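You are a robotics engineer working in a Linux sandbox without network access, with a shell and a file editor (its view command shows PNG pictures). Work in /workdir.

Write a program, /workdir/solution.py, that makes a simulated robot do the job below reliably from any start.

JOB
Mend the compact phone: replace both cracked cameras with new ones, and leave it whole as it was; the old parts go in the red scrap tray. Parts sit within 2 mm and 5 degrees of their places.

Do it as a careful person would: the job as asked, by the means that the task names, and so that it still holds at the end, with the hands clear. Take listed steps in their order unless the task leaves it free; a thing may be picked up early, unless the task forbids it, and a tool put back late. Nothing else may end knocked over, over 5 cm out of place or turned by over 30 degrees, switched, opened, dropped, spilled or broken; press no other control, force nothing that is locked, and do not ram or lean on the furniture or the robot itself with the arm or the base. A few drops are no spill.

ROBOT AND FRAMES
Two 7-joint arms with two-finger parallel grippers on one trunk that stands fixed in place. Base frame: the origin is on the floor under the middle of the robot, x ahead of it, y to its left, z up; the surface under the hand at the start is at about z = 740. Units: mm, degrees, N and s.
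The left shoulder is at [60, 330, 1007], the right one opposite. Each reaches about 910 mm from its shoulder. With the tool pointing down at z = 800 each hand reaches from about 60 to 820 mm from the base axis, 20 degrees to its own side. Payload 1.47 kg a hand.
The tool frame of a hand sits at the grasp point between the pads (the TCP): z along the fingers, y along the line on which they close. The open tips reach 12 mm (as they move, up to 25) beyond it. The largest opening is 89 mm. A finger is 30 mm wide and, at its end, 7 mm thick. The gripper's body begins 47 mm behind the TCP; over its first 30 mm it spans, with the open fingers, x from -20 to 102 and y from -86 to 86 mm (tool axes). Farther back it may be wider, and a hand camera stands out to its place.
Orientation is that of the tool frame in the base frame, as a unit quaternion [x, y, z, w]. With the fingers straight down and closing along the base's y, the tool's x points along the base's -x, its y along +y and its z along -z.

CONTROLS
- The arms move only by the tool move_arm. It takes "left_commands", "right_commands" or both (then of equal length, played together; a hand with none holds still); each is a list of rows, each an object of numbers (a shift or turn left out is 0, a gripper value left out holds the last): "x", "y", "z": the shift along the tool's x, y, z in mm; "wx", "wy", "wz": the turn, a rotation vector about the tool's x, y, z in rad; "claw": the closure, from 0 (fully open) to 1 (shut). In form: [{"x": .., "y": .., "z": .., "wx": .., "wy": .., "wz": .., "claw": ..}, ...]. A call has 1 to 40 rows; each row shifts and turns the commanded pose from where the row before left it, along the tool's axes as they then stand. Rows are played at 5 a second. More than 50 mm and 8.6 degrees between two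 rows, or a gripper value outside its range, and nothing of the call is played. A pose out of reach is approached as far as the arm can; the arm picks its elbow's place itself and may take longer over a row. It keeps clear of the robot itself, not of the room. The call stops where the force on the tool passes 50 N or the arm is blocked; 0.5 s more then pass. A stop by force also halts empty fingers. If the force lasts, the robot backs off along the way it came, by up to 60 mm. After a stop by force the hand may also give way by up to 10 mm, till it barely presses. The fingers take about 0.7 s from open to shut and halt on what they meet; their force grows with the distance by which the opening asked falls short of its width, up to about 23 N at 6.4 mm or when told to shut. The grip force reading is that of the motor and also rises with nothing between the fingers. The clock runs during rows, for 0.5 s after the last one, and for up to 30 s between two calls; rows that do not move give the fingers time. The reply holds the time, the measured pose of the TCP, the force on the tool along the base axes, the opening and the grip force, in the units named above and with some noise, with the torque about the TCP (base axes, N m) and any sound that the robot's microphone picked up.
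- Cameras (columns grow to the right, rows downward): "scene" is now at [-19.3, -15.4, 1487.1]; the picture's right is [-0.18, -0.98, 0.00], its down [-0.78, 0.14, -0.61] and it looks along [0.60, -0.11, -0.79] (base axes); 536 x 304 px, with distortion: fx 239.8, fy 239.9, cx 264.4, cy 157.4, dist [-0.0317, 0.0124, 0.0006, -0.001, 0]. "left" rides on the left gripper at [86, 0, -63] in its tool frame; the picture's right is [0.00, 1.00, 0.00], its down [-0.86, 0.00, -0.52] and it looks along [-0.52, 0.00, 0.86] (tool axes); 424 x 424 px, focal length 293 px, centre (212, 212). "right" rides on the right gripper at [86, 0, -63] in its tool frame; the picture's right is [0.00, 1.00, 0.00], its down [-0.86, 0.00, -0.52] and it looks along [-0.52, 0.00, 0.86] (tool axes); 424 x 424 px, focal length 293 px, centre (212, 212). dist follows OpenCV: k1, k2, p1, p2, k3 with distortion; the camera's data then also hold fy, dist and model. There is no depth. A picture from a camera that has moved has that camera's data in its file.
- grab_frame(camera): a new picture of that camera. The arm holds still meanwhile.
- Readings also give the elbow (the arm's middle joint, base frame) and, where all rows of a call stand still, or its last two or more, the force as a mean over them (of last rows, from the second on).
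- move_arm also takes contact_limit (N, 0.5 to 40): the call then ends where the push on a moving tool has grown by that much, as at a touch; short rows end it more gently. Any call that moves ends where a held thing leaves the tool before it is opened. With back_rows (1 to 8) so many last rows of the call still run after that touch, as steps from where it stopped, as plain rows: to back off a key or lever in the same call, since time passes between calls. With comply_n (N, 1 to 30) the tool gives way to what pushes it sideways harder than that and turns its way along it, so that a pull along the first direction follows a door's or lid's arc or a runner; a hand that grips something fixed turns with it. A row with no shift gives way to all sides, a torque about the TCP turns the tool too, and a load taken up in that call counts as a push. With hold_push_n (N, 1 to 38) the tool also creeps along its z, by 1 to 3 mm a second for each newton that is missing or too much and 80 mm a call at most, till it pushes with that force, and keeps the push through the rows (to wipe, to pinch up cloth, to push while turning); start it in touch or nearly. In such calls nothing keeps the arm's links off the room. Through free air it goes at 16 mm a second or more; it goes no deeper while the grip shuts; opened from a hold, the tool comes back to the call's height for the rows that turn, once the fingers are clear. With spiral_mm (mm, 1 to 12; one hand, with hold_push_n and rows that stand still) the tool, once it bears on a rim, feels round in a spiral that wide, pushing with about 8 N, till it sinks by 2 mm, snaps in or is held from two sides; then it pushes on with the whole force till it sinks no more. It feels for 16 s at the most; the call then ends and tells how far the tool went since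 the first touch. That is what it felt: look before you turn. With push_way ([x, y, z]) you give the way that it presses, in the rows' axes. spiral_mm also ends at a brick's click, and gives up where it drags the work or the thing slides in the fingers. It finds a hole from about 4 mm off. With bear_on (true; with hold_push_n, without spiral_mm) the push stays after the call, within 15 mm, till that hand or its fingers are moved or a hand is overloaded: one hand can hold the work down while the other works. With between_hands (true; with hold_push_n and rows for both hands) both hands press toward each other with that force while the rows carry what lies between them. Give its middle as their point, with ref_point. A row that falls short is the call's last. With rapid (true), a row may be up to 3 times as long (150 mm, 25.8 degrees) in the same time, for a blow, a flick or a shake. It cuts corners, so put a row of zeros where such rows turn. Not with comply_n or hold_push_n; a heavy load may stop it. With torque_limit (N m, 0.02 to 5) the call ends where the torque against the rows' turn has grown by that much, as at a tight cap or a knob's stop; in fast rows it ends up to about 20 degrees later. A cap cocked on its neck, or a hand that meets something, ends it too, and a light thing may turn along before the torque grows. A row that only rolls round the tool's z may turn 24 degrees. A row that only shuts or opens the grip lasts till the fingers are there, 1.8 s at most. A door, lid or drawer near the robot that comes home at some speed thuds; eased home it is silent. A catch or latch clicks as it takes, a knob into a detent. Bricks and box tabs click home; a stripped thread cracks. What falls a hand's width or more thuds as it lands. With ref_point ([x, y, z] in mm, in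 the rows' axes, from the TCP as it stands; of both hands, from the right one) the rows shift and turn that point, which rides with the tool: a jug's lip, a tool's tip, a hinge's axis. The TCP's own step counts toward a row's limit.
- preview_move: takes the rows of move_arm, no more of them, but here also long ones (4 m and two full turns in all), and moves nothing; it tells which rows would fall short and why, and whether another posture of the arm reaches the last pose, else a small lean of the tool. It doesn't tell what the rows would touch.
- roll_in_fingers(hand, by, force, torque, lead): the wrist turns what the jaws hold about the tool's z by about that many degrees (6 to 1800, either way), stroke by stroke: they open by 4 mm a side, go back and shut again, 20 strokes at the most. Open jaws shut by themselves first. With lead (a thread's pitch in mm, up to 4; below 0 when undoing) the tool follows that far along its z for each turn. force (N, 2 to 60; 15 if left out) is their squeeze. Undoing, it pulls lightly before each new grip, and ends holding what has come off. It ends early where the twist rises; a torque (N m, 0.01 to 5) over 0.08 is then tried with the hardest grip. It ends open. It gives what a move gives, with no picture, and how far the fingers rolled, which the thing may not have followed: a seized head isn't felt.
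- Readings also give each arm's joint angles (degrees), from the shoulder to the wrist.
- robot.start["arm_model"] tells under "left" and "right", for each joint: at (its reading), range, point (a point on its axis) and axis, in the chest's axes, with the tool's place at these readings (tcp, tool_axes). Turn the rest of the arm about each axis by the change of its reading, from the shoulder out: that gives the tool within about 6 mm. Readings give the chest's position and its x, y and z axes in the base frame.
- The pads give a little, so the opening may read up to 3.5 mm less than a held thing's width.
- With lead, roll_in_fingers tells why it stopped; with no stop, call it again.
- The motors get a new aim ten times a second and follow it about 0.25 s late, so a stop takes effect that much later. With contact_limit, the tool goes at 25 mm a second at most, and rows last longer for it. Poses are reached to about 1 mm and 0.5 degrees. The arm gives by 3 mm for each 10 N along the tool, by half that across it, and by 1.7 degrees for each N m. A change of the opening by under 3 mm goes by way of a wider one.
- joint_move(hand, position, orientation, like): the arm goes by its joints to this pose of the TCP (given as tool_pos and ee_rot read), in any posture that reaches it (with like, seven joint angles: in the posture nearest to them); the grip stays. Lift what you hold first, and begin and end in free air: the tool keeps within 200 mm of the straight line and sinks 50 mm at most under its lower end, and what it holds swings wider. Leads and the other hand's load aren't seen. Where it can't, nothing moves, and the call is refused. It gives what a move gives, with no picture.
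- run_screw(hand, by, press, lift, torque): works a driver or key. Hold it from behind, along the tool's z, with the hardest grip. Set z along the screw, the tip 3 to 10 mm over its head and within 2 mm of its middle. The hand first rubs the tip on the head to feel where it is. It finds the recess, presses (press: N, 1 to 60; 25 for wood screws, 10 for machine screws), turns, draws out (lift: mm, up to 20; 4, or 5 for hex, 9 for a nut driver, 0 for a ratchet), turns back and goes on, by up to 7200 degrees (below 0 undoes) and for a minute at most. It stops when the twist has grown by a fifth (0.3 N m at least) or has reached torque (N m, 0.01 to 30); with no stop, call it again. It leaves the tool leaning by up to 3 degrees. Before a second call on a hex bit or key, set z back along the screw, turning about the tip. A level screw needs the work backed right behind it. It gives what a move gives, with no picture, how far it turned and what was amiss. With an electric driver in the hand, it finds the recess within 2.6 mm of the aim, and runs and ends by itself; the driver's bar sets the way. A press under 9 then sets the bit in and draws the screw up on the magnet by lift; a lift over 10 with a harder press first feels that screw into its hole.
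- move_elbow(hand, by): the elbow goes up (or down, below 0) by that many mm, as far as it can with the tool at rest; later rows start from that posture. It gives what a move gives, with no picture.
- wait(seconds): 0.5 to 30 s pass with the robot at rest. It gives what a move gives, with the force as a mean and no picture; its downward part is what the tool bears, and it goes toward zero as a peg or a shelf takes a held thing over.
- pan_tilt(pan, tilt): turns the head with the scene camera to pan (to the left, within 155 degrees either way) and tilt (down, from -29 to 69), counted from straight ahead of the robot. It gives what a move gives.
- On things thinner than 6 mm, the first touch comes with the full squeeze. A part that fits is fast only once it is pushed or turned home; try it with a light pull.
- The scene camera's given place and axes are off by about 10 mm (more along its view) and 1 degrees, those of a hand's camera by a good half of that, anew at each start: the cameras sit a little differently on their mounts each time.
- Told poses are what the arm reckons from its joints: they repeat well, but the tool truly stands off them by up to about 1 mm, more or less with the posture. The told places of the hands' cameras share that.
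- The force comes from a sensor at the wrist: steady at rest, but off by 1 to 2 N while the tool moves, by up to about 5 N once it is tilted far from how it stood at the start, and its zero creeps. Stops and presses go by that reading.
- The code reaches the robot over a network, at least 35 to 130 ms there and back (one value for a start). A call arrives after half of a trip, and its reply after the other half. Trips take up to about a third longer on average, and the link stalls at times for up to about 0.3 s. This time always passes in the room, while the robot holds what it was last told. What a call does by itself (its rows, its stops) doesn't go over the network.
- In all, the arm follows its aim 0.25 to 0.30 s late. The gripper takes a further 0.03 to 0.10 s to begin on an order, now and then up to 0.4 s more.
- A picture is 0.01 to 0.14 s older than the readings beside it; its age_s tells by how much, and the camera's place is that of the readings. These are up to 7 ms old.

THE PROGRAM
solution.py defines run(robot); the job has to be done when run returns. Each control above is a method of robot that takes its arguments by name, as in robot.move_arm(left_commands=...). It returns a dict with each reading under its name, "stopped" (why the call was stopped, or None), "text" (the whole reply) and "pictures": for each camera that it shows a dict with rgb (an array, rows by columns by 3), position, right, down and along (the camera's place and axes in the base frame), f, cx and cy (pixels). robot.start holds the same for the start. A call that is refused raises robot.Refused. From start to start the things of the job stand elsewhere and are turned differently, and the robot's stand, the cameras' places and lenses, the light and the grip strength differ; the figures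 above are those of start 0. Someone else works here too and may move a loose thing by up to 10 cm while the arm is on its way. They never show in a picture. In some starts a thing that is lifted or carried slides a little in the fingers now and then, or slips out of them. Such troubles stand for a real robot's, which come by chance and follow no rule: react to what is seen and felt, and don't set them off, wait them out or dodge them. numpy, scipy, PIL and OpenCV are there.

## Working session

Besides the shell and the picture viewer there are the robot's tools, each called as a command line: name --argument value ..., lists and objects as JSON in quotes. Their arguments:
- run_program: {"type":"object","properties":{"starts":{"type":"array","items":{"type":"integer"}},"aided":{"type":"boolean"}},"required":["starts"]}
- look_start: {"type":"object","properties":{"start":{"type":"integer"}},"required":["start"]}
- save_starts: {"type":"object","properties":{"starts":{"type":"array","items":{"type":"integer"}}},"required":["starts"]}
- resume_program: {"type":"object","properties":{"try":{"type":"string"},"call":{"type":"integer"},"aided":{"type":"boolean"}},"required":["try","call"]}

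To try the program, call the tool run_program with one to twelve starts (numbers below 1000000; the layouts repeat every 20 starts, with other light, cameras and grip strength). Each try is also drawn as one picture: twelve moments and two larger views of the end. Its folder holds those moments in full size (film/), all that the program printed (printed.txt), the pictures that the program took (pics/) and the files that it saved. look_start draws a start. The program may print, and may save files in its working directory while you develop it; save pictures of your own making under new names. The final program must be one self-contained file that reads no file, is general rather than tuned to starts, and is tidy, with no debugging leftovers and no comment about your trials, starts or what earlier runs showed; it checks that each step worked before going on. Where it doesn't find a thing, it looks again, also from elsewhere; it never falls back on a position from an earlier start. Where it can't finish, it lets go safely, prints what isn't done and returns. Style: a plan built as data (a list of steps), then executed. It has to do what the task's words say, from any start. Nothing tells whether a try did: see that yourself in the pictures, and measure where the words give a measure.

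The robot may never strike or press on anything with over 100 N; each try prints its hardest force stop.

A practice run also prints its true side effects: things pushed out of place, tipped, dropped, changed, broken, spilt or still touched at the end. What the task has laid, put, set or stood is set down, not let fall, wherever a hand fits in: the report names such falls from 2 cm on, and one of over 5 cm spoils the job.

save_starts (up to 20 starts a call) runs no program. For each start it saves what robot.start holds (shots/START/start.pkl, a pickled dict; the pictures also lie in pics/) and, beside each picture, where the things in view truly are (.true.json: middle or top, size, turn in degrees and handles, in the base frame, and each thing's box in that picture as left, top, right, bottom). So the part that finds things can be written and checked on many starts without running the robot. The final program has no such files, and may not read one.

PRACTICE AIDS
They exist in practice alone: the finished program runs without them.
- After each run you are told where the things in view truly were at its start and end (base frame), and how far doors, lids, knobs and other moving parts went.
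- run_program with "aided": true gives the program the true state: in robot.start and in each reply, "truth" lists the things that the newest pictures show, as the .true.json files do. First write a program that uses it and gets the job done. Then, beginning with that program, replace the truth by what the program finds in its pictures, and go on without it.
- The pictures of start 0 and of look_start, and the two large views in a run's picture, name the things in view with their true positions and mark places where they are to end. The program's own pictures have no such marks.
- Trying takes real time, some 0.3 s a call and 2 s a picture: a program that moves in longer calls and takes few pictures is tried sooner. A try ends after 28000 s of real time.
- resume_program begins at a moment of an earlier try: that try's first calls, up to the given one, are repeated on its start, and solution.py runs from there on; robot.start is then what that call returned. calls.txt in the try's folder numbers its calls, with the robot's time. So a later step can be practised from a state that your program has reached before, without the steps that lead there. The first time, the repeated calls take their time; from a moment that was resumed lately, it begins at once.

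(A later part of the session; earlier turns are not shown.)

```bash
cd /workdir; cat src/s1_geometry.py src/s2_models.py src/s3_vision.py
```

```text
"""Mend the compact phone: take off its covers, swap both cameras, close it again.

Everything is found in the pictures of the hand cameras: a drawing of each thing is
matched for a first guess, then its edges are fitted for the exact pose. Poses are
4 x 4 matrices in mm; angles are in degrees.
"""
import re
from contextlib import suppress
from dataclasses import dataclass
from functools import lru_cache
from itertools import product

import cv2
import numpy as np
from numpy.linalg import inv, norm
from scipy import fft
from scipy.spatial.transform import Rotation


# ---------------------------------------------------------------- poses

def rotation(vector):
    return Rotation.from_rotvec(np.radians(vector)).as_matrix()


def rotation_vector(turn):
    return np.degrees(Rotation.from_matrix(turn[:3, :3]).as_rotvec())


def frame(place=(0, 0, 0), yaw=0.0, turn=None):
    pose = np.eye(4)
    pose[:3, :3] = rotation([0, 0, yaw]) if turn is None else turn
    pose[:3, 3] = place
    return pose


def nudged(pose, change):
    """The pose shifted and turned about its own origin, along the outer axes."""
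    return frame(pose[:3, 3] + change[:3], turn=rotation(change[3:6]) @ pose[:3, :3])


def apply(pose, points):
    return np.asarray(points, float) @ pose[:3, :3].T + pose[:3, 3]


def heading(vector):
    return np.degrees(np.arctan2(vector[1], vector[0]))


def wrapped(angle):
    return (angle + 180) % 360 - 180


def tilt(pose):
    return np.degrees(np.arccos(np.clip(pose[2, 2], -1, 1)))


def grid(*axes):
    return np.array(list(product(*axes)), float)


def span(reach, step):
    return np.arange(-int(reach / step), int(reach / step) + 1) * step


# ---------------------------------------------------------------- shapes

def rect(x0, x1, y0, y1, radius=0.0):
    corners = np.array([(x1, y1), (x0, y1), (x0, y0), (x1, y0)], float)
    if not radius:
        return corners
    arc = np.linspace(0, np.pi / 2, 5 if radius > 3 else 2)
    return np.vstack([corner - radius * np.sign(corner - corners.mean(0))
                      + radius * np.c_[np.cos(arc + k * np.pi / 2), np.sin(arc + k * np.pi / 2)]
                      for k, corner in enumerate(corners)])


def disc(x, y, radius, corners=12):
    angle = (np.arange(corners) + 0.5) * 2 * np.pi / corners
    return [x, y] + radius * np.c_[np.cos(angle), np.sin(angle)]


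class Solid:
    """An upright prism, or a flat mark where both heights are equal.

    against: the colour expected next to its edges, if that is known.
    edges: which are fitted: 'outline', 'all' (creases too), 'top' or None.
    """

    def __init__(self, outline, low, high, colour, against=None, edges='outline'):
        outline = np.asarray(outline, float)
        self.colour, self.edges, self.flat = np.array(colour, float), edges, low == high
        self.contrast = np.zeros(3)
        if against is not None:
            self.contrast = (self.colour - against) / norm(self.colour - against)
        self.low, self.high = (np.c_[outline, np.full(len(outline), z)] for z in (low, high))
        side = np.roll(outline, -1, 0) - outline
        self.walls = np.c_[side[:, 1], -side[:, 0], 0 * side[:, 0]] / norm(side, axis=1)[:, None]
        self.normals = np.vstack([self.walls, [0, 0, 1], [0, 0, -1]])
        self.offsets = np.r_[(self.walls * self.low).sum(1), high, -low]

    def faces(self, eye):
        """Corners and shade of each face that is turned to the eye."""
        count = len(self.low)
        for i in np.flatnonzero(self.normals @ eye > self.offsets):
            j = (i + 1) % count
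            if i == count or (i > count and not self.flat):
                yield (self.high if i == count else self.low), 1.0
            elif not self.flat:
                yield np.array([self.low[i], self.low[j], self.high[j], self.high[i]]), 0.75

    def hides(self, points, eye):
        outside = points @ self.normals.T - self.offsets + 0.05
        leaving = (eye - points) @ self.normals.T
        cross = -outside / np.where(np.abs(leaving) < 1e-9, 1e-9, leaving)
        enters = np.where(leaving < 0, cross, 0).max(1)
        return np.maximum(enters, 0.002) < np.where(leaving >= 0, cross, 1).min(1)


class Model:
    """Solids, and points along their edges. Those of a `merged` one show only a common outline."""

    def __init__(self, solids, step=2.3, merged=False):
        self.solids, self.merged = solids, merged
        self.corners = np.vstack([np.vstack([solid.low, solid.high]) for solid in solids])
        self.middle, radius = self.corners.mean(0), norm(self.corners[:, :2], axis=1).max()
        self.small, self.scale = radius < 20, min(1.5, 45 / radius)
        self.half = radius + 4 / self.scale
        up, rows = np.array([0.0, 0, 1]), []
        for k, solid in enumerate(solids):
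            for i, wall in enumerate(solid.walls if solid.edges else []):
                j = (i + 1) % len(solid.low)
                lines = [(solid.high[i], solid.high[j], up, wall, solid.flat or solid.edges == 'all')]
                if not solid.flat and solid.edges != 'top':
                    lines += [(solid.low[i], solid.low[j], -up, wall, False),
                              (solid.low[j], solid.high[j], wall, solid.walls[j], False)]
                for a, b, first, second, crease in lines:
                    length = norm(b - a)
                    count = max(int(length / step + 0.4), int(length > 1))
                    out = wall if solid.flat else first + second
                    rows += [np.r_[a + (n + 0.5) / count * (b - a), (b - a) / length, out,
                                   first, second, solid.contrast, crease, k] for n in range(count)]
        rows = np.array(rows)
        self.points, self.along, self.out, self.first, self.second, self.contrast = np.hsplit(rows[:, :18], 6)
        self.crease, self.owner = rows[:, 18] > 0, rows[:, 19]

    def seen(self, eye):
        """Indices of the edge points that can be seen from the eye."""
        first, second = (((eye - self.points) * face).sum(1) > 0 for face in (self.first, self.second))
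        seen = np.where(self.crease, first, first != second) | (self.crease & second & (self.out[:, 2] != 0))
        tested = eye + 2 * (self.points + 0.1 * self.out - eye) if self.merged else self.points
        for k, solid in enumerate(self.solids):
            if not solid.flat:
                seen &= (self.owner == k) | ~solid.hides(tested, eye)
        return np.flatnonzero(seen)


# ---------------------------------------------------------------- the things
# Each has its origin at its foot. In the phone, -y is the end with the cameras.

MAT, TEAL, RED, BLUE = (75, 120, 100), (50, 130, 145), (150, 48, 42), (40, 70, 140)
WHITE, SILVER, GREY, SLATE, BLACK = (215, 215, 200), (160, 160, 158), (115, 115, 115), (68, 68, 72), (32, 32, 32)
GOLD, ORANGE, LENS = (170, 135, 60), (135, 88, 45), (60, 62, 90)


def mark(outline, height, colour, against=None, edges='outline'):
    return Solid(outline, height, height, colour, against, edges)


def back_cover(foot):
    top = foot + 7.7
    return ([Solid(rect(-30, 30, -68, 68, 9), foot, top, TEAL, edges='top'),
             mark(disc(0, -52.15, 2.2), top, WHITE, TEAL)]
            + [mark(disc(x, -52.1, 7.22, 16), top + 1.5, SILVER, TEAL) for x in (-13, 13)]
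            + [mark(disc(x, -52.1, 4.9), top + 1.5, SLATE, edges=None) for x in (-13, 13)]
            + [mark(rect(-9, 9, y - 0.42, y + 0.42), top, BLACK, TEAL) for y in (53.7, 55.7, 57.7)])


def camera_module(body, lens, against):
    return Model([Solid(rect(-6.5, 6.5, -6.5, 6.5), 0, 4.2, body, edges='all'),
                  Solid(disc(0, 0, 4.35), 4.2, 8.15, BLACK, against),
                  mark(disc(0, 0, 3.0), 8.15, lens, edges=None),
                  Solid(rect(-3.05, 3.05, 6.3, 10.8), 1.9, 2.15, ORANGE, (89, 89, 89)),
                  Solid(rect(-4.5, 4.5, 10.6, 16.05), 0.9, 2.35, BLACK)], step=2.0)


BACK_COVER = Model(back_cover(0), step=2.7)
ANTENNA_COVER = Model([
    Solid(rect(-22, 22, -19, 19), 0, 2.8, BLACK, edges=None),
    Solid(rect(-23, 23, -20.3, 19.7), 2.8, 4.3, BLACK, edges=None),
    mark(rect(-1.22, 1.22, -18.95, -4.5), 4.3, GOLD, BLACK),
    mark(rect(-19.3, -0.78, -2.85, 15.65), 4.3, SILVER, BLACK),
    mark([(3.8, 15.65), (3.8, 13.22), (16.88, 13.22), (16.88, -2.85), (19.31, -2.85), (19.31, 15.65)],
         4.3, GOLD, BLACK)])
FRESH_CAMERA = camera_module(SILVER, LENS, SILVER)
CRACKED_CAMERA = camera_module((55, 55, 58), GREY, None)
JIG = ([Solid(rect(-39, 39, -100, 100, 4), 0, 8, SLATE, edges=None)]
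       + [Solid(rect(-21, 21, y - 8, y + 8), 8, 22, BLUE, edges=None) for y in (-76, 76)])
SHUT_PHONE = Model(JIG + back_cover(26.0), step=2.7)
BATTERY = Model([mark(rect(-23.15, 23.15, -31.2, 31.25, 1.2), 4.1, GREY, BLACK),
                 mark(rect(-16.03, 16.03, -25.4, 25.6, 1.2), 4.1, WHITE, GREY),
                 mark(rect(-12.8, -5.3, -21.1, -8.9), 4.1, GREY, WHITE),
                 mark(rect(-16, -10, -36.4, -31.3), 2.2, ORANGE, BLACK),
                 mark(rect(-17.5, -8.5, -42, -36.4), 0, BLACK, edges=None)])
LANDMARK = Model(BATTERY.solids[:2])
BOARD = Model([Solid(rect(-55, 55, -40, 40, 9), 0, 3.2, SILVER, MAT)], step=5)
TRAY = Model([Solid(rect(-65, 65, -60, 60, 10), 0, 20, RED, MAT)], step=5)

TABLE = 740.3
BOARD_TOP, POST_TOP, TRAY_FLOOR = 3.2, 10.7, 3.7
FULLY_OPEN = 89.0


def finger_reach(gap):
    """How far the fingertips stand out beyond the TCP."""
    return np.interp(gap, [0, 13, 20, 35, 50, 60, 70, 80, 89], [24.3, 24.7, 24.6, 24.0, 22.3, 20.5, 18.2, 15.1, 11.7])


@lru_cache(maxsize=None)
def fingers(gap):
    """Pads, their backs and the links behind them, in the tool frame."""
    end = finger_reach(gap)
    blocks = [(-14.3, 13.4, 0, 2, 30, 1.2, 'outline'), (-14, 15.85, 2, 7, 30, 2.0, 'outline'),
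              (-12, 8.7, 7, 13.4, 30, 11.9, 'outline'), (-20, 20, -1, 18, 45, 27, None),
              (-20, 20, -1, 70, 65, 42, None)]
    return Model([Solid(rect(x0, x1, *sorted(side * (gap / 2 + y) for y in (y0, y1))),
                        end - top, end - bottom, BLACK, GREY, edges)
                  for side in (-1, 1) for x0, x1, y0, y1, top, bottom, edges in blocks], merged=True)


# ---------------------------------------------------------------- seeing

MOUNT = frame([86.15, 0, -62.65], turn=rotation([0, -31.18, 0]) @ rotation([0, 0, 90]))


def sample(image, pixels, method=cv2.INTER_LINEAR):
    pixels = pixels.astype(np.float32)
    return cv2.remap(image, pixels[..., 0], pixels[..., 1], method)


def best_first(rated):
    return sorted(rated, key=lambda item: -item[0])


def paint(image, corners, colour):
    cv2.fillPoly(image, [np.round(np.clip(corners, -3000, 3000) * 16).astype(np.int32)], colour, shift=4)


class View:
    """A picture of a hand camera, with the pose of the tool and the opening at that moment."""

    def __init__(self, picture, tool_place, gap, mount):
        self.rgb = np.asarray(picture['rgb'], np.float32)
        self.focal, self.centre = picture['f'], np.array([picture['cx'], picture['cy']]) - 0.5
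        axes = Rotation.from_matrix(np.array([picture[name] for name in ('right', 'down', 'along')]).T)
        self.tool = frame(tool_place, turn=axes.as_matrix() @ MOUNT[:3, :3].T)
        self.fingers = fingers(round(gap, 1))
        self.remount(mount)

    def remount(self, mount):
        self.mount, self.camera = mount, self.tool @ mount
        self.eye = self.camera[:3, 3]
        covered = np.zeros(self.rgb.shape[:2], np.uint8)
        for solid in self.fingers.solids:
            for corners, _ in solid.faces(mount[:3, 3]):
                paint(covered, self.pixels(apply(inv(mount), corners)), 1)
        self.clear = 1 - cv2.dilate(covered, np.ones((5, 5))).astype(np.float32)

    def pixels(self, points):
        """Where points given in the camera's frame lie in the picture."""
        return self.centre + self.focal * points[..., :2] / np.maximum(points[..., 2:], 1)

    def edge_normals(self, model, chosen, pose):
        points = model.points[chosen]
        pixels, ahead, outside = (self.pixels(apply(pose, points + 0.1 * way))
                                  for way in (0, model.along[chosen], model.out[chosen]))
        normals = (ahead - pixels)[:, ::-1] * [1, -1]
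        normals *= (np.sign(((outside - pixels) * normals).sum(1)) / (norm(normals, axis=1) + 1e-9))[:, None]
        return pixels, normals

    def plan(self, middle, height, half, scale):
        """The picture laid out on a level square (rows along x), and where that shows anything."""
        steps = span(half, 1 / scale)
        x, y = np.meshgrid(middle[0] + steps, middle[1] + steps, indexing='ij')
        pixels = self.pixels(apply(inv(self.camera), np.stack([x, y, 0 * x + height], -1)))
        shrink = self.focal / norm(self.eye - [middle[0], middle[1], height]) / scale
        image = sample(cv2.GaussianBlur(self.rgb, (0, 0), max(0.4 * shrink, 0.3)), pixels)
        return image, sample(self.clear, pixels) > 0.99


def find_edges(view, model, pose, reach):
    """For the model at a pose in the camera's frame: its points in view, and the edges next to them."""
    chosen = model.seen(inv(pose)[:3, 3])
    pixels, normals = view.edge_normals(model, chosen, pose)
    inside = ((pixels > reach + 2) & (pixels < np.array(view.clear.shape[::-1]) - reach - 3)).all(1)
    if inside.any() and model is not view.fingers:
        inside &= sample(view.clear, pixels[None])[0] > 0.99
    chosen, pixels, normals = chosen[inside], pixels[inside], normals[inside]
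    if not len(chosen):
        return chosen, pixels, normals, np.zeros(0)
    steps = span(reach + 1, 0.5)
    across = pixels[:, None] + steps[:, None] * normals[:, None]
    along = (normals[:, ::-1] * [1, -1])[:, None]
    profile = np.mean([sample(view.rgb, across + k * along, cv2.INTER_CUBIC) for k in (-1.2, 0, 1.2)], 0)
    strength = edge_strength(profile[:, :-2] - profile[:, 2:], model.contrast[chosen][:, None])
    before, middle, after, steps = strength[:, :-2], strength[:, 1:-1], strength[:, 2:], steps[2:-2]
    peaks = ((middle >= before) & (middle > after)) * middle
    best = np.arange(len(chosen)), np.argmax(peaks * np.exp(-(steps / reach) ** 2), 1)
    bend = np.minimum(before[best] - 2 * middle[best] + after[best], -1e-6)
    offset = steps[best[1]] + 0.25 * np.clip((before[best] - after[best]) / bend, -1, 1)
    return chosen, pixels + offset[:, None] * normals, normals, np.clip((peaks[best] - 3) / 10, 0, 1)


def edge_strength(step, contrast):
    return np.where(contrast.any(-1), (step * contrast).sum(-1), norm(step, axis=-1))


def adjust(scene, spread, reaches=(4, 3, 2, 1.5, 1.5)):
    """scene(x) lists (view, model, pose in the camera's frame). Gives the x that fits the
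    edges best, given its spread about zero, and for each item the share of edges that agree."""
    x, stiffness = np.zeros(len(spread)), np.asarray(spread, float) ** -2
    for reach in reaches:
        found = [find_edges(*item, reach) for item in scene(x)]
        trust = np.concatenate([edges[3] for edges in found])

        def misfit(values):
            return np.concatenate([((view.pixels(apply(pose, model.points[chosen])) - pixels) * normals).sum(1)
                                   for (view, model, pose), (chosen, pixels, normals, _) in zip(scene(values), found)])

        start = misfit(x)
        slope = np.array([misfit(x + 1e-3 * unit) - start for unit in np.eye(len(x))]).T * 1e3
        change = np.zeros(len(x))
        for width in np.array([1, 0.5, 0.3, 0.25]) * reach:
            left = start + slope @ change
            weight = 4 * trust / (1 + (left / width) ** 2) ** 2
            change -= np.linalg.solve(slope.T @ (slope * weight[:, None]) + np.diag(stiffness),
                                      slope.T @ (weight * left) + stiffness * (x + change))
        x = x + change
    agreeing = np.split(trust * np.exp(-(misfit(x) / 0.85) ** 2), np.cumsum([len(edges[0]) for edges in found])[:-1])
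    return x, [part.sum() / max(len(part), 25) for part in agreeing]


def fit(views, model, guess, spread, reaches=(4, 3, 2, 1.5, 1.5)):
    """The pose near the guess that fits these views, and the mean share of agreeing edges."""
    change, shares = adjust(lambda x: [(view, model, inv(view.camera) @ nudged(guess, x)) for view in views],
                            spread, reaches)
    return nudged(guess, change), float(np.mean(shares))


def outline_scores(view, model, poses):
    """How well the edges show at each of many similar poses, given in the camera's frame."""
    usual = poses[len(poses) // 2]
    chosen = model.seen(inv(usual)[:3, 3])
    _, normals = view.edge_normals(model, chosen, usual)
    pixels = view.pixels(np.einsum('kij,nj->kni', poses[:, :3, :3], model.points[chosen]) + poses[:, None, :3, 3])
    image = 60 * np.log(cv2.GaussianBlur(view.rgb, (0, 0), 1.0) + 20)
    step = sample(image, pixels - 1.8 * normals) - sample(image, pixels + 1.8 * normals)
    shown = 1 if model is view.fingers else sample(view.clear, pixels)
    return (np.tanh(edge_strength(step, model.contrast[chosen]) / 40) * shown).mean(1)


def drawing(model, pose, eye, height, ground):
    """The model as View.plan would show it on a square about its origin, and how much of each pixel it covers."""
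    size, local = len(span(model.half, 1 / model.scale)), apply(inv(pose), eye)
    image = np.full((3 * size, 3 * size, 4), [*ground, 0], np.uint8)
    solids = model.solids
    if model.small:
        solids = sorted(solids, key=lambda solid: -norm((solid.low + solid.high).mean(0) / 2 - local))
    for solid in solids:
        for corners, shade in solid.faces(local):
            rays = apply(pose, corners) - eye
            level = eye + rays * (height - eye[2]) / rays[:, 2:] - pose[:3, 3]
            paint(image, level[:, 1::-1] * 3 * model.scale + (3 * size - 1) / 2, [*(solid.colour * shade), 255])
    image = cv2.resize(image, (size, size), interpolation=cv2.INTER_AREA).astype(np.float32)
    image = cv2.GaussianBlur(image, (0, 0), 0.6)
    return image[..., :3], image[..., 3] / 255


def tones(colours):
    """Colours on a scale on which light and shade count for less than hue."""
    return np.log(colours + 20) @ (np.eye(3, dtype=np.float32) - 0.2)


def likeness(view, model, pose):
    """Correlation of the picture with the model's own colours, within its outline."""
    height = apply(pose, model.middle)[2]
    image, shown = view.plan(pose[:2, 3], height, model.half, model.scale)
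    drawn, cover = drawing(model, pose, view.eye, height, (0, 0, 0))
    inside = shown & (cover > 0.85)
    if inside.sum() <= 0.4 * cover.sum():
        return 0.0
    seen, drawn = (tones(colours[inside]) - tones(colours[inside]).mean(0) for colours in (image, drawn))
    return max(float((seen * drawn).sum() / (norm(seen) * norm(drawn) + 1e-9)), 0.0)


def match(view, model, turns, middle, reach, floor):
    """Rated poses at which the model's drawing correlates with the picture: for each of the
    turns, lying at the floor's height, with its origin within reach of the middle."""
    height = floor + 0.6 * np.ptp(model.corners[:, 2])
    image, shown = view.plan(middle, height, reach + model.half, model.scale)
    if shown.mean() < 0.1:
        return []
    image[~shown] = ground = np.median(image[shown], axis=0)
    image, shape, found = tones(image) - tones(ground), [fft.next_fast_len(len(image), True)] * 2, []
    spectra = fft.rfft2(np.stack([*np.moveaxis(image, 2, 0), (image ** 2).sum(2)]), shape)
    for turn in turns:
        pose = frame([middle[0], middle[1], floor - (model.corners @ turn[2]).min()], turn=turn)
        drawn, cover = drawing(model, pose, view.eye, height, ground)
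        mask = cv2.dilate(np.float32(cover > 0.2), np.ones([5 if model.small else 21] * 2))
        drawn = (tones(drawn) - tones(drawn[mask > 0]).mean(0)) * mask[..., None]
        kernels = fft.rfft2(np.stack([*np.moveaxis(drawn, 2, 0), mask]), shape).conj()
        count = len(image) - len(mask) + 1
        sums = fft.irfft2([*(spectra * kernels[3]), (spectra * kernels)[:3].sum(0)], shape)[:, :count, :count]
        spread = sums[3] - (sums[:3] ** 2).sum(0) / mask.sum() + 0.001 * mask.sum()
        scores = sums[4] / (norm(drawn) * np.sqrt(spread))
        peaks = np.argwhere(scores == cv2.dilate(scores, np.ones((15, 15))))
        found += [(scores[tuple(peak)], frame([*(peak - (count - 1) / 2) / model.scale, 0]) @ pose)
                  for peak in peaks[np.argsort(-scores[tuple(peaks.T)])[:4]]]
    return best_first(found)


def calibrate_fingers(view):
    """The camera's mount as the fingers in its picture tell it."""
    shifts = grid(span(15, 1.0), span(15, 1.0), span(18, 3.0))
    scores = outline_scores(view, view.fingers, np.array([frame(-shift) @ inv(MOUNT) for shift in shifts]))
    rough = MOUNT @ frame(shifts[scores.argmax()])
    change, _ = adjust(lambda x: [(view, view.fingers, inv(nudged(rough, x)))], [5, 5, 5, 0.4, 0.4, 0.4])
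    return nudged(rough, change)


def calibrate(views, mount, phone):
    """Mount and phone together, from the fingers and the shut phone in these views."""
    def scene(x):
        camera, items = nudged(mount, x[:6]), []
        for view, error in zip(views, x[12:].reshape(-1, 3)):
            items += [(view, view.fingers, inv(camera)),
                      (view, SHUT_PHONE, inv(frame(error) @ view.tool @ camera) @ nudged(phone, x[6:12]))]
        return items

    change, shares = adjust(scene, [5, 5, 5, 1, 1, 1, 5, 5, 3, 0.02, 0.02, 3] + [0.2] * 3 * len(views))
    return nudged(mount, change[:6]), nudged(phone, change[6:12]), min(shares)
```

```bash
cd /workdir; cat src/s4_arm.py
```

```text
# ---------------------------------------------------------------- the arms

TRAVEL = 66.0  # TCP over the table on its ways: clear of the phone, yet low


class Setback(Exception):
    """Something did not work out; the step may be tried again."""


def require(condition, complaint):
    if not condition:
        raise Setback(complaint)


def hand(place, yaw=0.0, lean=(0, 0)):
    """A tool pose. At yaw 0 the fingers close along x and the camera is on their +y side."""
    return frame(place, turn=rotation([*lean, 0]) @ rotation([0, 0, yaw - 90]) @ np.diag([-1.0, 1, -1]))


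def stance_pose(stance):
    return hand(stance[:3], stance[5], stance[3:5])


def raised(pose, by):
    return frame([0, 0, by]) @ pose


class Arm:
    """One arm with its camera. It keeps its commanded pose as a stance: place, lean and yaw."""

    def __init__(self, robot, side, sounds):
        self.robot, self.side, self.sounds, self.reading = robot, side, sounds, dict(robot.start)
        self.outward, self.easy_turn = (1, 282) if side == 'left' else (-1, -102)
        self.shoulder = np.array([60.0, 330 * self.outward, 1007])
        self.home = hand([330, 430 * self.outward, 1050], 90 + 45 * self.outward)
        self.table, self.part, self.held = TABLE, None, None
        self.aim = self.stance(self.tool)
        wound = self.bearing(self.aim) + self.easy_turn + self.outward * self.joints[6]
        self.aim[5] = wound + wrapped(self.aim[5] - wound)
        self.first_view = View(robot.start['pictures'][side], self.tool[:3, 3], self.gap, MOUNT)
        self.mount = calibrate_fingers(self.first_view)
        self.first_view.remount(self.mount)

    @property
    def tool(self):
        return frame(self.reading[f'{self.side}_tool_pos'],
                     turn=Rotation.from_quat(self.reading[f'{self.side}_ee_rot']).as_matrix())

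    @property
    def gap(self):
        return float(self.reading[f'{self.side}_finger_gap'])

    @property
    def joints(self):
        return list(self.reading[f'{self.side}_joint angles'])

    @property
    def push(self):
        return self.reading[f'{self.side}_wrist_force'][2]

    def bearing(self, place):
        return heading(place[:2] - self.shoulder[:2])

    def stance(self, pose):
        axis = np.cross(pose[:3, 2], [0, 0, 1])
        lean = axis / max(norm(axis), 1e-9) * (180 - tilt(pose))
        yaw, easiest = heading(rotation(-lean) @ pose[:3, 0]) - 90, self.bearing(pose[:3, 3]) + self.easy_turn
        return np.r_[pose[:3, 3], lean[:2], easiest + wrapped(yaw - easiest)]

    def turns_to(self, pose):
        return abs(self.stance(pose)[5] - self.bearing(pose[:3, 3]) - self.easy_turn) < 156

    def reaches(self, pose, spare=0):
        wrist = pose[:3, 3] - 247 * pose[:3, 2] - self.shoulder
        along = wrist @ pose[:3, 2]
        return np.hypot(along, norm(wrist - along * pose[:3, 2]) - 76) < 648 - spare

    def leaning(self, place, yaw, angle):
        """The tool pose whose fingers point away from the shoulder by that angle."""
        return hand(place, yaw, (rotation([0, 0, self.bearing(place)]) @ [0, -angle, 0])[:2])

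    def call(self, control, **arguments):
        reply = control(**arguments)
        self.reading.update(reply)
        for line in re.findall(r'^heard.*', reply['text'], re.MULTILINE):
            self.sounds += re.findall(r'snap|pop', line)
        return reply

    def play(self, rows, **options):
        """True if all rows were played."""
        return not self.call(self.robot.move_arm, **{f'{self.side}_commands': rows}, **options)['stopped']

    def check_load(self):
        if self.part:
            part, part.pose = self.part, self.tool @ self.held
            if self.gap < 4:
                self.part = None
                raise Setback(f'the {part.name} slipped out of the fingers')

    def move(self, goal, step=40.0, gap=None, rest=0, touch=None):
        """Goes straight to the goal. With touch (N) it stops at such a contact, and tells if it did."""
        start, end = self.aim, self.stance(goal)
        count = int(np.ceil(max(norm(end[:3] - start[:3]) / step, norm(end[3:] - start[3:]) / 7.5, 1)))
        path = [stance_pose(stance) for stance in np.linspace(start, end, count + 1)]
        rows = [dict(zip(('x', 'y', 'z', 'wx', 'wy', 'wz'), [*way[:3, 3], *np.radians(rotation_vector(way))]))
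                for way in (inv(a) @ b for a, b in zip(path, path[1:]))] + [{}] * rest
        if gap is not None:
            rows[0]['claw'] = 1 - gap / FULLY_OPEN
        options = {'contact_limit': touch} if touch else {}
        played = all(self.play(rows[i:i + 40], **options) for i in range(0, len(rows), 40))
        reached = self.stance(self.tool)
        reached[5] = (start[5] + end[5]) / 2 + wrapped(reached[5] - (start[5] + end[5]) / 2)
        self.aim = end if played and np.abs(reached - end).max() < (12 if touch else 4) else reached
        if touch and not played and norm((reached - end)[:2]) < 2:
            self.aim = np.r_[end[:2], reached[2], end[3:]]
        self.check_load()
        require(played or touch, 'the arm was stopped on its way')
        return not played

    def rise(self):
        if self.aim[2] < self.table + TRAVEL - 1:
            self.move(raised(stance_pose(self.aim), self.table + TRAVEL - self.aim[2]), step=12)

    def head_for(self, goal, gap=None, rest=0):
        """Goes over to the goal as far as it can, but no lower than the height for travel."""
        self.rise()
        swung_round = abs(self.joints[0] + self.outward * self.bearing(self.aim)) > 80
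        if not self.part and (swung_round or self.joints[3] < 10):
            self.unfold()
        self.move(raised(goal, max(self.table + TRAVEL - goal[2, 3], 0)), 25 if self.part else 40, gap, rest)

    def travel(self, goal, gap=None, rest=0):
        self.head_for(goal, gap, rest)
        require(norm((self.tool - goal)[:2, 3]) < 5, 'the hand does not get to its place')

    def by_joints(self, pose, posture):
        self.call(self.robot.joint_move, hand=self.side, position=pose[:3, 3].tolist(),
                  orientation=Rotation.from_matrix(pose[:3, :3]).as_quat().tolist(), like=posture)

    def unfold(self):
        """Takes up a posture with the elbow up, from which the whole workplace is reached."""
        ready = hand([520, 300 * self.outward, 980])
        with suppress(self.robot.Refused):
            self.by_joints(ready, [0, 15, 0, 90, 0, 75, 90 * self.outward])
            self.aim = self.stance(ready)

    def settle(self):
        """Takes out the small drift that stopped moves leave between the aim and the tool."""
        self.by_joints(stance_pose(self.aim), self.joints)
        self.check_load()

    def feel_down(self, goal, beyond, step=0.7):
        """Lowers the tool till it touches, at most so far beyond the goal. Gives its height over the goal."""
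        if not self.move(raised(goal, min(4, self.aim[2] - goal[2, 3])), step=3, touch=3):
            self.move(raised(goal, -beyond), step=step, touch=2)
        return self.tool[2, 3] - goal[2, 3]

    def set_gap(self, gap):
        self.play([{'claw': 1 - gap / FULLY_OPEN}, {}])

    def release(self, gap):
        self.part = None
        self.set_gap(min(gap, FULLY_OPEN))
        self.rise()

    def view(self):
        picture = self.call(self.robot.grab_frame, camera=self.side)['pictures'][self.side]
        return View(picture, self.tool[:3, 3], self.gap, self.mount)

    def look(self, target, yaw, distance, gap=FULLY_OPEN):
        """A view of the target; the hand leans and stands back if it is far away."""
        for angle, back in [(angle, 0) for angle in range(0, 36, 5)] + [(35, back) for back in range(20, 400, 20)]:
            pose = self.leaning(target, yaw, angle)
            pose[:3, 3] -= pose[:3, :3] @ apply(self.mount, [0, 0, distance])
            pose[:3, 3] -= rotation([0, 0, self.bearing(target)]) @ [back, 0, 0]
            pose[2, 3] = max(pose[2, 3], self.table + TRAVEL + angle)
            if self.reaches(pose, 10):
                break
        self.head_for(pose, gap, rest=2)
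        return self.view()
```

```bash
cd /workdir; sed -n 1,330p src/s5_job.py
```

```text
# ---------------------------------------------------------------- the job

LYING = [3, 3, 0.3, 0.05, 0.05, 5]  # how far a pose may be off its guess: shifts, then turns
FREE = [3, 3, 1, 4, 4, 5]
FLOORS = (0, BOARD_TOP, 8, POST_TOP, 15, 21, 26, 30.6)  # what a part may lie on, over the table
LIKELY, CONVINCING, CERTAIN = 0.44, 0.6, 0.68  # ratings of a fit
ATTEMPTS = 10


@dataclass(eq=False)
class Thing:
    name: str
    model: Model
    pose: np.ndarray = None  # where it was last seen
    doubtful: bool = False  # its height has to be measured anew


@dataclass(eq=False)
class Part(Thing):
    seat: tuple = None  # of its origin, in the phone
    grip: tuple = None  # of the TCP, in the part
    width: float = 0
    room: float = 0  # by which the fingers may open wider than that in the phone
    button: tuple = None  # where it is pressed home
    fast: bool = False  # snapped into the phone, to stay there


def camera(name, model, x):
    return Part(name, model, seat=(x, -52.72, 25.7), grip=(0, 0, 26.0), width=13, room=6, button=(0, 0, 9.0))


def rate(views, model, guess, spread):
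    """How sure it is that these views show the model near the guess, and its pose."""
    pose, share = fit(views, model, guess, spread)
    if model.small:
        return np.sqrt(share * np.mean([likeness(view, model, pose) for view in views])), pose
    return share ** (0.5 if model in (BOARD, TRAY) else 1.5), pose


def lowest(model, pose):
    return apply(pose, model.corners)[:, 2].min()


def resting(model, pose, floor):
    """The pose, set in the nearest way in which the thing can lie on that floor."""
    way = max((way for ways in attitudes(model) for way in ways), key=lambda way: way[2] @ pose[2, :3])
    spin = pose[:3, :3] @ way.T
    level = frame(pose[:3, 3], turn=rotation([0, 0, heading(spin[:2, 0] + [spin[1, 1], -spin[0, 1]])]) @ way)
    return raised(level, floor - lowest(model, level))


def misplacement(model, pose, other):
    """How far, sideways, the model's corners at one pose are from those at the other."""
    return norm((apply(pose, model.corners) - apply(other, model.corners))[:, :2], axis=1).max()


def attitudes(model):
    """The ways in which a thing may lie: the usual one, then the others."""
    yield [np.eye(3)]
    if model.small:
        yield [rotation(turn) for turn in ([0, 90, 0], [0, -90, 0], [0, 118, 0], [0, -118, 0],
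                                           [90, 0, 0], [118, 0, 0], [180, 0, 0])]
    elif model in (BACK_COVER, ANTENNA_COVER, BATTERY):
        yield [rotation(angle * axis) for axis in np.eye(3)[:2] for angle in span(48, 12) if angle]


def level_frame(pose):
    """A level frame at a camera, with y to the side that is to be lifted if the camera is not upright."""
    side = pose[:3, 2] if 45 < tilt(pose) < 150 else pose[:3, 1]
    return frame(pose[:3, 3], heading(side) - 90)


def grips(part, seated):
    """Tool poses for taking the part as it lies, the best first, each with the width between the pads."""
    pose, height = part.pose, part.grip[2]
    if not part.model.small:
        pose = frame(pose[:3, 3], heading(pose[:3, 0])) if tilt(pose) < 3 else pose
        for shift, yaw in product((0, 1, -1), (0, 180)):
            yield pose @ hand(np.add(part.grip, [0, 0.35 * part.model.half * shift, 0]), yaw), part.width
        return
    level, upright = level_frame(pose), tilt(pose) < 45
    for yaw, shift in [] if seated else product((0, 180) if upright else (0, 180, 90, -90),
                                                (0, 9, -9) if upright else (9, 0, -9)):
        corners = apply(inv(level @ frame(yaw=yaw)) @ pose, part.model.corners)
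        low, high = corners.min(0), corners.max(0)
        middle = apply(inv(level @ frame(yaw=yaw)) @ pose, [0, 0, 2.1])[1]
        yield level @ frame(yaw=yaw) @ hand([(low[0] + high[0]) / 2, middle + shift, low[2] + height]), high[0] - low[0]
    for yaw, shift in product(range(0, 360, 45), (0, 9, -9)) if upright else []:
        yield level @ frame(yaw=yaw) @ hand([0, shift, height + 3.2]), 8.7  # by its barrel


class Job:
    def __init__(self, robot):
        self.sounds, self.freed, self.failed_grips = [], 0, []
        self.right, self.left = self.arms = [Arm(robot, side, self.sounds) for side in ('right', 'left')]
        self.arm, self.table, self.overview, self.undisturbed = self.left, TABLE, None, True
        self.phone = Thing('phone', SHUT_PHONE)
        self.board, self.tray = Thing('spares board', BOARD), Thing('scrap tray', TRAY)
        self.back = Part('back cover', BACK_COVER, seat=(0, 0, 26.0), grip=(0, -5, 22.9),
                         width=60, room=12, button=(0, -8, 7.7))
        self.antenna = Part('antenna cover', ANTENNA_COVER, seat=(0, -41, 27.1), grip=(0, 0, 24.3),
                            width=46, room=8, button=(0, 4, 4.3))
        self.battery = Part('battery', BATTERY, seat=(0, 13.6, 26.5), grip=(0, -6, 24.9),
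                            width=46.3, room=7, button=(0, -6, 4.1), fast=True)
        self.cracked = [camera('cracked camera', CRACKED_CAMERA, x) for x in (-13, 13)]
        self.fresh = [camera('new camera', FRESH_CAMERA, x) for x in (13, -13)]
        self.parts = [self.back, self.antenna, self.battery, *self.cracked, *self.fresh]
        self.things = [self.phone, self.board, self.tray, *self.parts]

    def use(self, arm):
        if arm is not self.arm:
            self.arm.travel(self.arm.home)
            self.arm = arm
            arm.unfold()

    def others(self, part):
        return [thing for thing in self.things if thing is not part and thing.pose is not None]

    def seat(self, part):
        return self.phone.pose @ frame(part.seat)

    def snapped(self):
        """Whether a catch was heard to take, and not to let go again."""
        return self.sounds[-1:] == ['snap']

    def jolted(self):
        """Whether, since this was last asked, more catches let go than were meant to."""
        loosened = self.sounds.count('pop') - self.sounds.count('snap') > self.freed
        self.sounds.clear()
        self.freed = 0
        if loosened:
            self.undisturbed = False
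            for part in self.parts:
                part.fast = False
        return loosened

    def doubt(self):
        for part in self.parts:
            part.doubtful = True

    # ------------------------------------------------------------ finding

    def mistaken(self, thing, pose):
        """Whether another camera is known to be at that place."""
        return thing.model.small and any(
            other is not thing and other.model.small and other.pose is not None
            and norm(other.pose[:2, 3] - pose[:2, 3]) < 10 for other in self.parts)

    def sightings(self, view, thing, middle, reach):
        """Rated poses at which the view may show the thing, within reach of the middle."""
        model, rated = thing.model, []
        tile = min(reach, 40 if model.small else 120 if isinstance(thing, Part) else reach)
        for ways in attitudes(model):
            turns = [rotation([0, 0, yaw]) @ way for way in ways for yaw in range(0, 360, 15 if model.small else 10)]
            found = []
            for centre in middle[:2] + grid(*[span(reach + tile - 1, 2 * tile)] * 2):
                floors = [0]
                if isinstance(thing, Part):
                    floors = [4, 27] if self.over_phone(centre, tile + 10) else [4]
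                for floor in floors:
                    found += [item for item in match(view, model, turns, centre, tile, self.table + floor)[:40]
                              if not self.mistaken(thing, item[1])][:12]
            rated = best_first(rated + [rate([view], model, pose, [5, 5, 3, 0.1, 0.1, 6])
                                        for _, pose in best_first(found)[:40 if model.small else 6]])
            if rated and rated[0][0] > CERTAIN:
                break
        return rated

    def viewpoints(self, thing):
        """Where to look for a thing: at and around its last place, then all over the workplace."""
        far = 160 + 1.5 * thing.model.half
        hint = self.board if thing.pose is None and thing in self.fresh else thing
        if hint.pose is not None:
            for yaw, distance in ((0, far), (0, far + 70), (50, far + 30), (-170, far + 30)):
                yield hint.pose[:3, 3], yaw, distance
        middle = self.phone.pose[:3, 3] if self.overview else np.array([600, -50, TABLE])
        for yaw in (0, -170):
            for x, y in grid((-20, -160), (0, -170, 170, -330, 330)):
                yield middle + [x, y, 0], yaw, far + 70

    def confirm(self, thing, sighting, yaw):
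        """Measures a sighting from two sides; true if it is the thing."""
        model, target = thing.model, apply(sighting, thing.model.middle)
        second = yaw + 50 if self.arm.turns_to(hand(target, yaw + 50)) else yaw - 45
        views = [self.arm.look(target, turn, 135 + 0.4 * model.half) for turn in (yaw, second)]
        rated = []
        for _, guess in self.sightings(views[0], thing, sighting[:3, 3], 22)[:4]:
            ray = apply(guess, model.middle) - views[0].eye
            for floor in FLOORS if isinstance(thing, Part) else [0]:
                moved = frame(ray * (self.table + floor - lowest(model, guess)) / ray[2]) @ guess
                rated.append(rate(views, model, moved, LYING))
        if not rated:
            return False
        score, pose = best_first(rated)[0]
        if isinstance(thing, Part):
            leaning = best_first([rate(views, model, guess, FREE) for _, guess in best_first(rated)[:6]])[0]
            if leaning[0] > score + 0.04:
                score, pose = leaning
        twin = {FRESH_CAMERA: CRACKED_CAMERA, CRACKED_CAMERA: FRESH_CAMERA}.get(model)
        if score < CONVINCING or (twin and rate(views, twin, pose, LYING)[0] > score):
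            return False
        thing.pose, thing.doubtful = pose, False
        return True

    def search(self, thing):
        for target, yaw, distance in self.viewpoints(thing):
            view = self.arm.look(target, yaw, distance)
            checked = []
            for score, pose in self.sightings(view, thing, target, 120 if thing.model.small else 200):
                if score > LIKELY and len(checked) < 3 and all(norm(pose[:2, 3] - place) > 15 for place in checked):
                    if self.confirm(thing, pose, yaw):
                        return
                    checked.append(pose[:2, 3])
        raise Setback(f'the {thing.name} was not found')

    def recheck(self, view, thing):
        """Measures the thing again; true if it is still about where it was."""
        model, last = thing.model, thing.pose
        turns = [rotation([0, 0, yaw]) @ last[:3, :3] for yaw in span(12, 6)]
        guesses = [last] + [pose for _, pose in match(view, model, turns, last[:3, 3], 6, lowest(model, last))[:1]]
        score, pose = best_first([rate([view], model, guess, LYING) for guess in guesses])[0]
        if score < (LIKELY if model.small else CONVINCING):
            return False
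        if model.small and score < CONVINCING and any(
                rival > score + 0.05 and norm(rotation_vector(inv(pose) @ other)) > 20
                for rival, other in self.sightings(view, thing, last[:3, 3], 12)):
            return False
        thing.pose = pose
        return True

    def locate(self, thing):
        if thing.pose is not None and thing.doubtful and self.confirm(thing, thing.pose, 0):
            return
        if thing.pose is None or not self.recheck(
                self.arm.look(apply(thing.pose, thing.model.middle), 0, 135 + 0.6 * thing.model.half), thing):
            self.search(thing)

    def over_phone(self, place, margin):
        local = apply(inv(self.phone.pose), [place[0], place[1], self.table])
        return abs(local[0]) < 39 + margin and abs(local[1]) < 100 + margin

    def clear_of_phone(self, part):
        return not any(self.over_phone(corner, 2) for corner in apply(part.pose, part.model.corners))

    def in_tray(self, part):
        return self.tray.pose is not None and (
            np.abs(apply(inv(self.tray.pose) @ part.pose, part.model.middle)) < [62, 57, 20]).all()

    def clearing(self, part, arms, shunned):
        """The nearest bare place on the mat for the part and the fingers, within reach of the arms."""
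        middle, half, scale = self.phone.pose[:3, 3] + [-110, 20, 0], 200, 0.5
        image, shown = self.overview.plan(middle, self.table, half, scale)
        logs = np.log(cv2.GaussianBlur(image, (0, 0), 1.0) + 20)
        hue = logs - logs.mean(-1, keepdims=True)
        taken = (~shown | (norm(hue - np.median(hue[shown], axis=0), axis=-1) > 0.12)
                 | (norm(np.gradient(logs.mean(-1)), axis=0) > 0.04)).astype(np.uint8)
        for thing in self.others(part):
            corners = (apply(thing.pose, thing.model.corners)[:, :2] - middle[:2] + half) * scale
            paint(taken, cv2.convexHull(corners[:, ::-1].astype(np.float32))[:, 0], 1)
        needed = 2 * (np.abs(part.model.corners[:, :2]).max(0) + [30, 18]) * scale
        free = np.argwhere(cv2.dilate(taken, np.ones(needed.astype(int)), borderValue=1) == 0)
        places = np.c_[middle[:2] - half + free / scale, np.full(len(free), self.table)]
        for place in sorted(places, key=lambda place: norm(place - part.pose[:3, 3])):
            if (all(arm.reaches(hand(place + [0, 0, 25]), 30) for arm in arms)
                    and all(norm(place - other) > 60 for other in shunned)):
                return place
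        raise Setback(f'there is no room to lay the {part.name} down')

    # ------------------------------------------------------------ handling

    def obstruction(self, part, grip, opening):
        """How far other things would stand up between the fingertips' level and their own tops."""
        across = np.outer((-1, 1), opening / 2 + np.array([0, 4, 8])).ravel()
        tips, depth = apply(grip, grid(span(16, 4), across, [finger_reach(opening)])), 0
        for thing in self.others(part):
            local = apply(inv(thing.pose), tips)
            for solid in thing.model.solids:
                under = (local @ solid.walls.T < solid.offsets[:-2]).all(1)
                depth = (solid.high[0, 2] - local[under, 2]).max(initial=depth)
        return depth

    def grip_for(self, part, arm):
        """The best tool pose for that arm to take the part, with the width and opening; or None."""
        seated = self.seated(part, 2)
        rooms = [part.room] if self.over_phone(part.pose[:3, 3], 0) else [15, part.room]
        choices = [(grip, width, width + room) for grip, width in grips(part, seated) for room in rooms
                   if arm.turns_to(grip) and arm.reaches(grip)]
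        return min(choices, default=None, key=lambda choice: (
            0 if seated else sum(np.abs(choice[0] - failed).max() < 1.5 and np.abs(choice[0] - failed)[:3, :3].max() < 0.2
                                 for failed in self.failed_grips),
            0 if seated else int(self.obstruction(part, choice[0], choice[2]) / 1.5)))

    def hover(self, part):
        """Brings the open hand over the part and measures it from there. Gives the grip and its width."""
        arm, seen_from = self.arm, None
        for _ in range(6):
            choice = self.grip_for(part, arm)
            require(choice, f'the {part.name} lies out of reach')
            grip, width, opening = choice
            if seen_from is not None and np.abs((grip - seen_from) @ np.diag([20, 20, 20, 1])).max() < 4:
                arm.travel(grip, opening if abs(opening - arm.gap) > 3 else None)
                return grip, width
            arm.travel(grip, opening)
            arm.settle()
            seen_from = grip
            if not self.recheck(arm.view(), part):
                self.search(part)
                seen_from = None
        raise Setback(f'the {part.name} does not stay in one place')

    def grasp(self, part):
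        arm = self.arm
        grip, width = self.hover(part)
        self.failed_grips.append(grip)
        require(arm.feel_down(grip, 0, step=1) < 2.5, f'the fingers do not get down to the {part.name}')
        arm.set_gap(0)
        require(width - 5.5 < arm.gap < width + 3, f'the fingers missed the {part.name}')
        self.freed += self.seated(part, 2)
        arm.part, arm.held, part.fast = part, inv(arm.tool) @ part.pose, False
        arm.held[1, 3] = (inv(grip) @ part.pose)[1, 3]
        arm.move(raised(stance_pose(arm.aim), 6), step=1.5)
        arm.rise()
        self.failed_grips.pop()

    def well_held(self, part):
        """Whether the part is held so that it can be set into the phone."""
        error = hand(part.grip) @ self.arm.held
        return norm(rotation_vector(error)) < 12 and norm(error[:3, 3]) < 4 and abs(self.arm.gap - part.width) < 0.9

    def take(self, part, arm):
```

```bash
cd /workdir; sed -n 331,700p src/s5_job.py
```

```text
        """Gets the part into that hand, well held unless it is scrap; if need be by way of the mat."""
        for _ in range(6):
            self.use(arm if self.grip_for(part, arm) else self.left if arm is self.right else self.right)
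            self.grasp(part)
            if self.arm is arm and (part in self.cracked or self.well_held(part)):
                return
            self.lay_down([arm, self.arm])
            self.locate(part)
        raise Setback(f'the {part.name} cannot be gripped as it has to be')

    def set_down_pose(self, place):
        """The tool pose that sets the held part square on the place, or tips a fallen new camera toward upright."""
        arm, part = self.arm, self.arm.part
        goal = frame(place) @ inv(arm.held)
        if part.model.small:
            yaw = heading(level_frame(hand(place) @ arm.held)[:3, 0])
            goal = hand(place, -yaw)
            if part in self.fresh and tilt(part.pose) > 45 and abs(yaw) < 15:
                goal = arm.leaning(place, arm.bearing(place) - 90, 60)
            goal[:2, 3] += (place - (goal @ arm.held)[:3, 3])[:2]
        tips = apply(goal, grid((-14.3, 15.85), (0,), (finger_reach(arm.gap) - 0.8,)))
        return raised(goal, self.table - min(lowest(part.model, goal @ arm.held), *tips[:, 2]))

    def lay_down(self, arms):
        """Sets what the hand holds on a bare place of the mat that those arms reach."""
        arm, part, tried = self.arm, self.arm.part, []
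        while len(tried) < 3:
            tried.append(self.clearing(part, arms, tried))
            goal = self.set_down_pose(tried[-1])
            arm.travel(goal)
            if arm.feel_down(goal, 4, step=1.2) < 3:
                break
        arm.release(max(arm.gap, part.width) + 12)
        part.pose, part.doubtful = resting(part.model, part.pose, self.table), tilt(part.pose) > 10

    def tray_drop(self, arm):
        """A tool pose that sets a camera on a free place in the tray, if the arm reaches one."""
        places = apply(self.tray.pose, grid(span(30, 10), span(24, 12), [TRAY_FLOOR]))
        places = [place for place in places if all(norm(other.pose[:2, 3] - place[:2]) > 34
                                                   for other in self.cracked if self.in_tray(other))]
        place = min(places, key=lambda place: norm(place - arm.shoulder))
        for angle in range(0, 33, 4):
            goal = arm.leaning(place, arm.bearing(place) - 90 if angle else 0, angle)
            goal[:3, 3] += [0, 0, 15 * np.sin(np.radians(angle))] - 30 * goal[:3, 2]
            if arm.reaches(goal, 5):
                return goal
        return None

    def measure_held(self, part):
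        """Measures the part in the fingers, and the phone under it, in one picture."""
        arm = self.arm
        view = arm.view()
        if part is not self.back and self.undisturbed:
            score, pose = rate([view], LANDMARK, self.seat(self.battery), [0.5, 0.5, 0.1, 0.02, 0.02, 0.1])
            if score > LIKELY:
                self.phone.pose = pose @ inv(frame(self.battery.seat))
        expected = view.tool @ arm.held
        score, pose = rate([view], part.model, expected, [0.5, 2, 0.1, 0.1, 0.1, 1] if part.model.small else FREE)
        require(score > LIKELY and (not part.model.small or norm((pose - expected)[:3, 3]) < 1.7),
                f'the {part.name} has moved in the fingers')
        arm.held = inv(view.tool) @ pose

    def insert(self, part):
        """Lowers the held part into its seat and lets go of it there."""
        arm = self.arm
        if part.model.small:
            arm.held[:3, :3] = inv(hand(part.grip))[:3, :3]
        arm.travel(self.seat(part) @ inv(arm.held))
        arm.settle()
        for _ in range(4):
            arm.move(raised(self.seat(part) @ inv(arm.held), 7), step=4, rest=2)
            self.measure_held(part)
            require(not part.model.small or self.well_held(part), f'the {part.name} has to be gripped anew')
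            goal = self.seat(part) @ inv(arm.held)
            arm.move(raised(goal, 7))
            arm.feel_down(goal, 1.5)
            if arm.tool[2, 3] < max(goal[2, 3] + 2.2, self.table + 30.4 + finger_reach(arm.gap)):
                arm.release(part.width + part.room)
                part.pose = resting(part.model, part.pose, self.seat(part)[2, 3] + 0.5)
                return
        raise Setback(f'the {part.name} does not go into its seat')

    def press(self, part):
        """Presses the part home with shut fingers, little by little, till its catch is heard."""
        arm = self.arm
        goal = self.seat(part) @ hand(np.add(part.button, [0, 0, finger_reach(0)]))
        arm.travel(goal, gap=0, rest=2)
        require(not arm.move(raised(goal, 3), step=3, touch=3), f'the {part.name} stands too high')
        unloaded = arm.push
        for height in np.arange(2.4, -8, -0.6):
            if arm.move(raised(goal, height), touch=8) or self.snapped() or arm.push > unloaded + 8:
                break
        arm.move(raised(goal, 6), step=2, rest=2)

    def seated(self, part, within):
        return misplacement(part.model, part.pose, self.seat(part)) < within

    # ------------------------------------------------------------ the steps

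    def survey(self):
        self.use(self.right)
        for thing in (self.phone, self.board, self.tray):
            rated = best_first([item for arm in self.arms for item in self.sightings(
                arm.first_view, thing, np.array([620, 0]), 380)])
            thing.pose = rated[0][1] if rated and rated[0][0] > 0.5 else None
        self.search(self.phone)
        middle = apply(self.phone.pose, [0, -10, 33])
        views = [self.right.look(middle, yaw, 160, gap) for yaw, gap in ((50, FULLY_OPEN), (0, 40))]
        self.right.mount, self.phone.pose, share = calibrate(views, self.right.mount, self.phone.pose)
        require(share > 0.6, 'the phone could not be measured')
        self.table = self.right.table = self.left.table = self.phone.pose[2, 3]
        for part in (self.back, self.antenna, self.battery, *self.cracked):
            part.pose = self.seat(part)
        while self.back.grip[1] > -40 and not self.right.reaches(self.back.pose @ hand(self.back.grip), 8):
            self.back.grip, self.back.button = (np.add(at, [0, -5, 0]) for at in (self.back.grip, self.back.button))
        self.overview = self.right.look(self.phone.pose[:3, 3] + [-110, -20, 0], 0, 380)
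        for thing in (self.board, self.tray):
            if thing.pose is not None:
                thing.pose = resting(thing.model, thing.pose, self.table)

    def take_off(self, cover):
        self.use(self.right)
        self.locate(cover)
        if not self.clear_of_phone(cover):
            self.grasp(cover)
            self.lay_down([self.right])
            self.locate(cover)
            require(self.clear_of_phone(cover), f'the {cover.name} is still on the phone')

    def scrap(self, part):
        self.locate(self.tray)
        self.locate(part)
        if not self.in_tray(part):
            arm = next((arm for arm in self.arms if self.tray_drop(arm) is not None), None)
            require(arm, 'the tray is out of reach')
            self.take(part, arm)
            goal = self.tray_drop(arm)
            arm.travel(goal, rest=2)
            require(self.recheck(arm.view(), self.tray), 'the tray has been moved')
            arm.feel_down(goal, 10, step=1.2)
            arm.release(max(arm.gap, part.width) + 9)
            part.pose = resting(part.model, part.pose, self.table + TRAY_FLOOR)
            self.locate(part)
            require(self.in_tray(part), f'the {part.name} is not in the tray')

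    def fit_in(self, part):
        if part.fast:
            return
        self.use(self.right)
        self.locate(part)
        if self.seated(part, 1.5):
            self.press(part)
        if not self.snapped():
            self.take(part, self.right)
            self.insert(part)
        if not self.snapped():
            self.locate(part)
            require(self.seated(part, 1.5), f'the {part.name} lies askew')
            self.press(part)
        self.locate(part)
        require(self.snapped() and self.seated(part, 1.5), f'the {part.name} has not snapped in')
        part.fast = True

    def free_hand(self):
        """Sets down whatever the hand holds, and lifts the hand clear."""
        arm = self.arm
        if arm.part:
            self.lay_down([arm])
        elif 1 < arm.gap and arm.aim[2] < self.table + TRAVEL - 1:
            arm.set_gap(min(arm.gap + 4, FULLY_OPEN))
        arm.rise()

    def stand_back(self):
        self.arm.travel(self.arm.home, FULLY_OPEN)


def execute(job, plan, reopening, troubles):
    """Works through the plan and gives the steps that are left. A step that fails is tried
    again; if a knock loosens parts, the work starts anew at the step that opens the phone."""
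    at, setbacks = 0, [0] * len(plan)
    while at < len(plan) and setbacks[at] < ATTEMPTS:
        words, action, *arguments = plan[at]
        try:
            job.free_hand()
            action(*arguments)
            at += 1
        except troubles as trouble:
            print(f'{words}: {trouble}')
            setbacks[at] += 1
            job.doubt()
        if job.jolted() and at >= reopening:
            print(f'{words}: other parts were heard to come loose')
            at = reopening
            setbacks[at] += 1
    return plan[at:]


def run(robot):
    job, troubles = Job(robot), (Setback, robot.Refused)
    survey = [('find the phone', job.survey),
              ('find the first new camera', job.locate, job.fresh[0]),
              ('find the second new camera', job.locate, job.fresh[1])]
    repair = [('take off the back cover', job.take_off, job.back),
              ('take off the antenna cover', job.take_off, job.antenna),
              ('scrap the first cracked camera', job.scrap, job.cracked[0]),
              ('scrap the second cracked camera', job.scrap, job.cracked[1]),
              ('see that the battery is fast', job.fit_in, job.battery),
              ('fit the first new camera', job.fit_in, job.fresh[0]),
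              ('fit the second new camera', job.fit_in, job.fresh[1]),
              ('fit the antenna cover', job.fit_in, job.antenna),
              ('fit the back cover', job.fit_in, job.back),
              ('see that the first cracked camera is in the tray', job.scrap, job.cracked[0]),
              ('see that the second cracked camera is in the tray', job.scrap, job.cracked[1])]
    undone = execute(job, survey + repair, len(survey), troubles)
    undone += execute(job, [('stand back', job.stand_back)], 1, troubles)
    print('Not done: ' + '; '.join(step[0] for step in undone) if undone else 'The phone is mended.')
```

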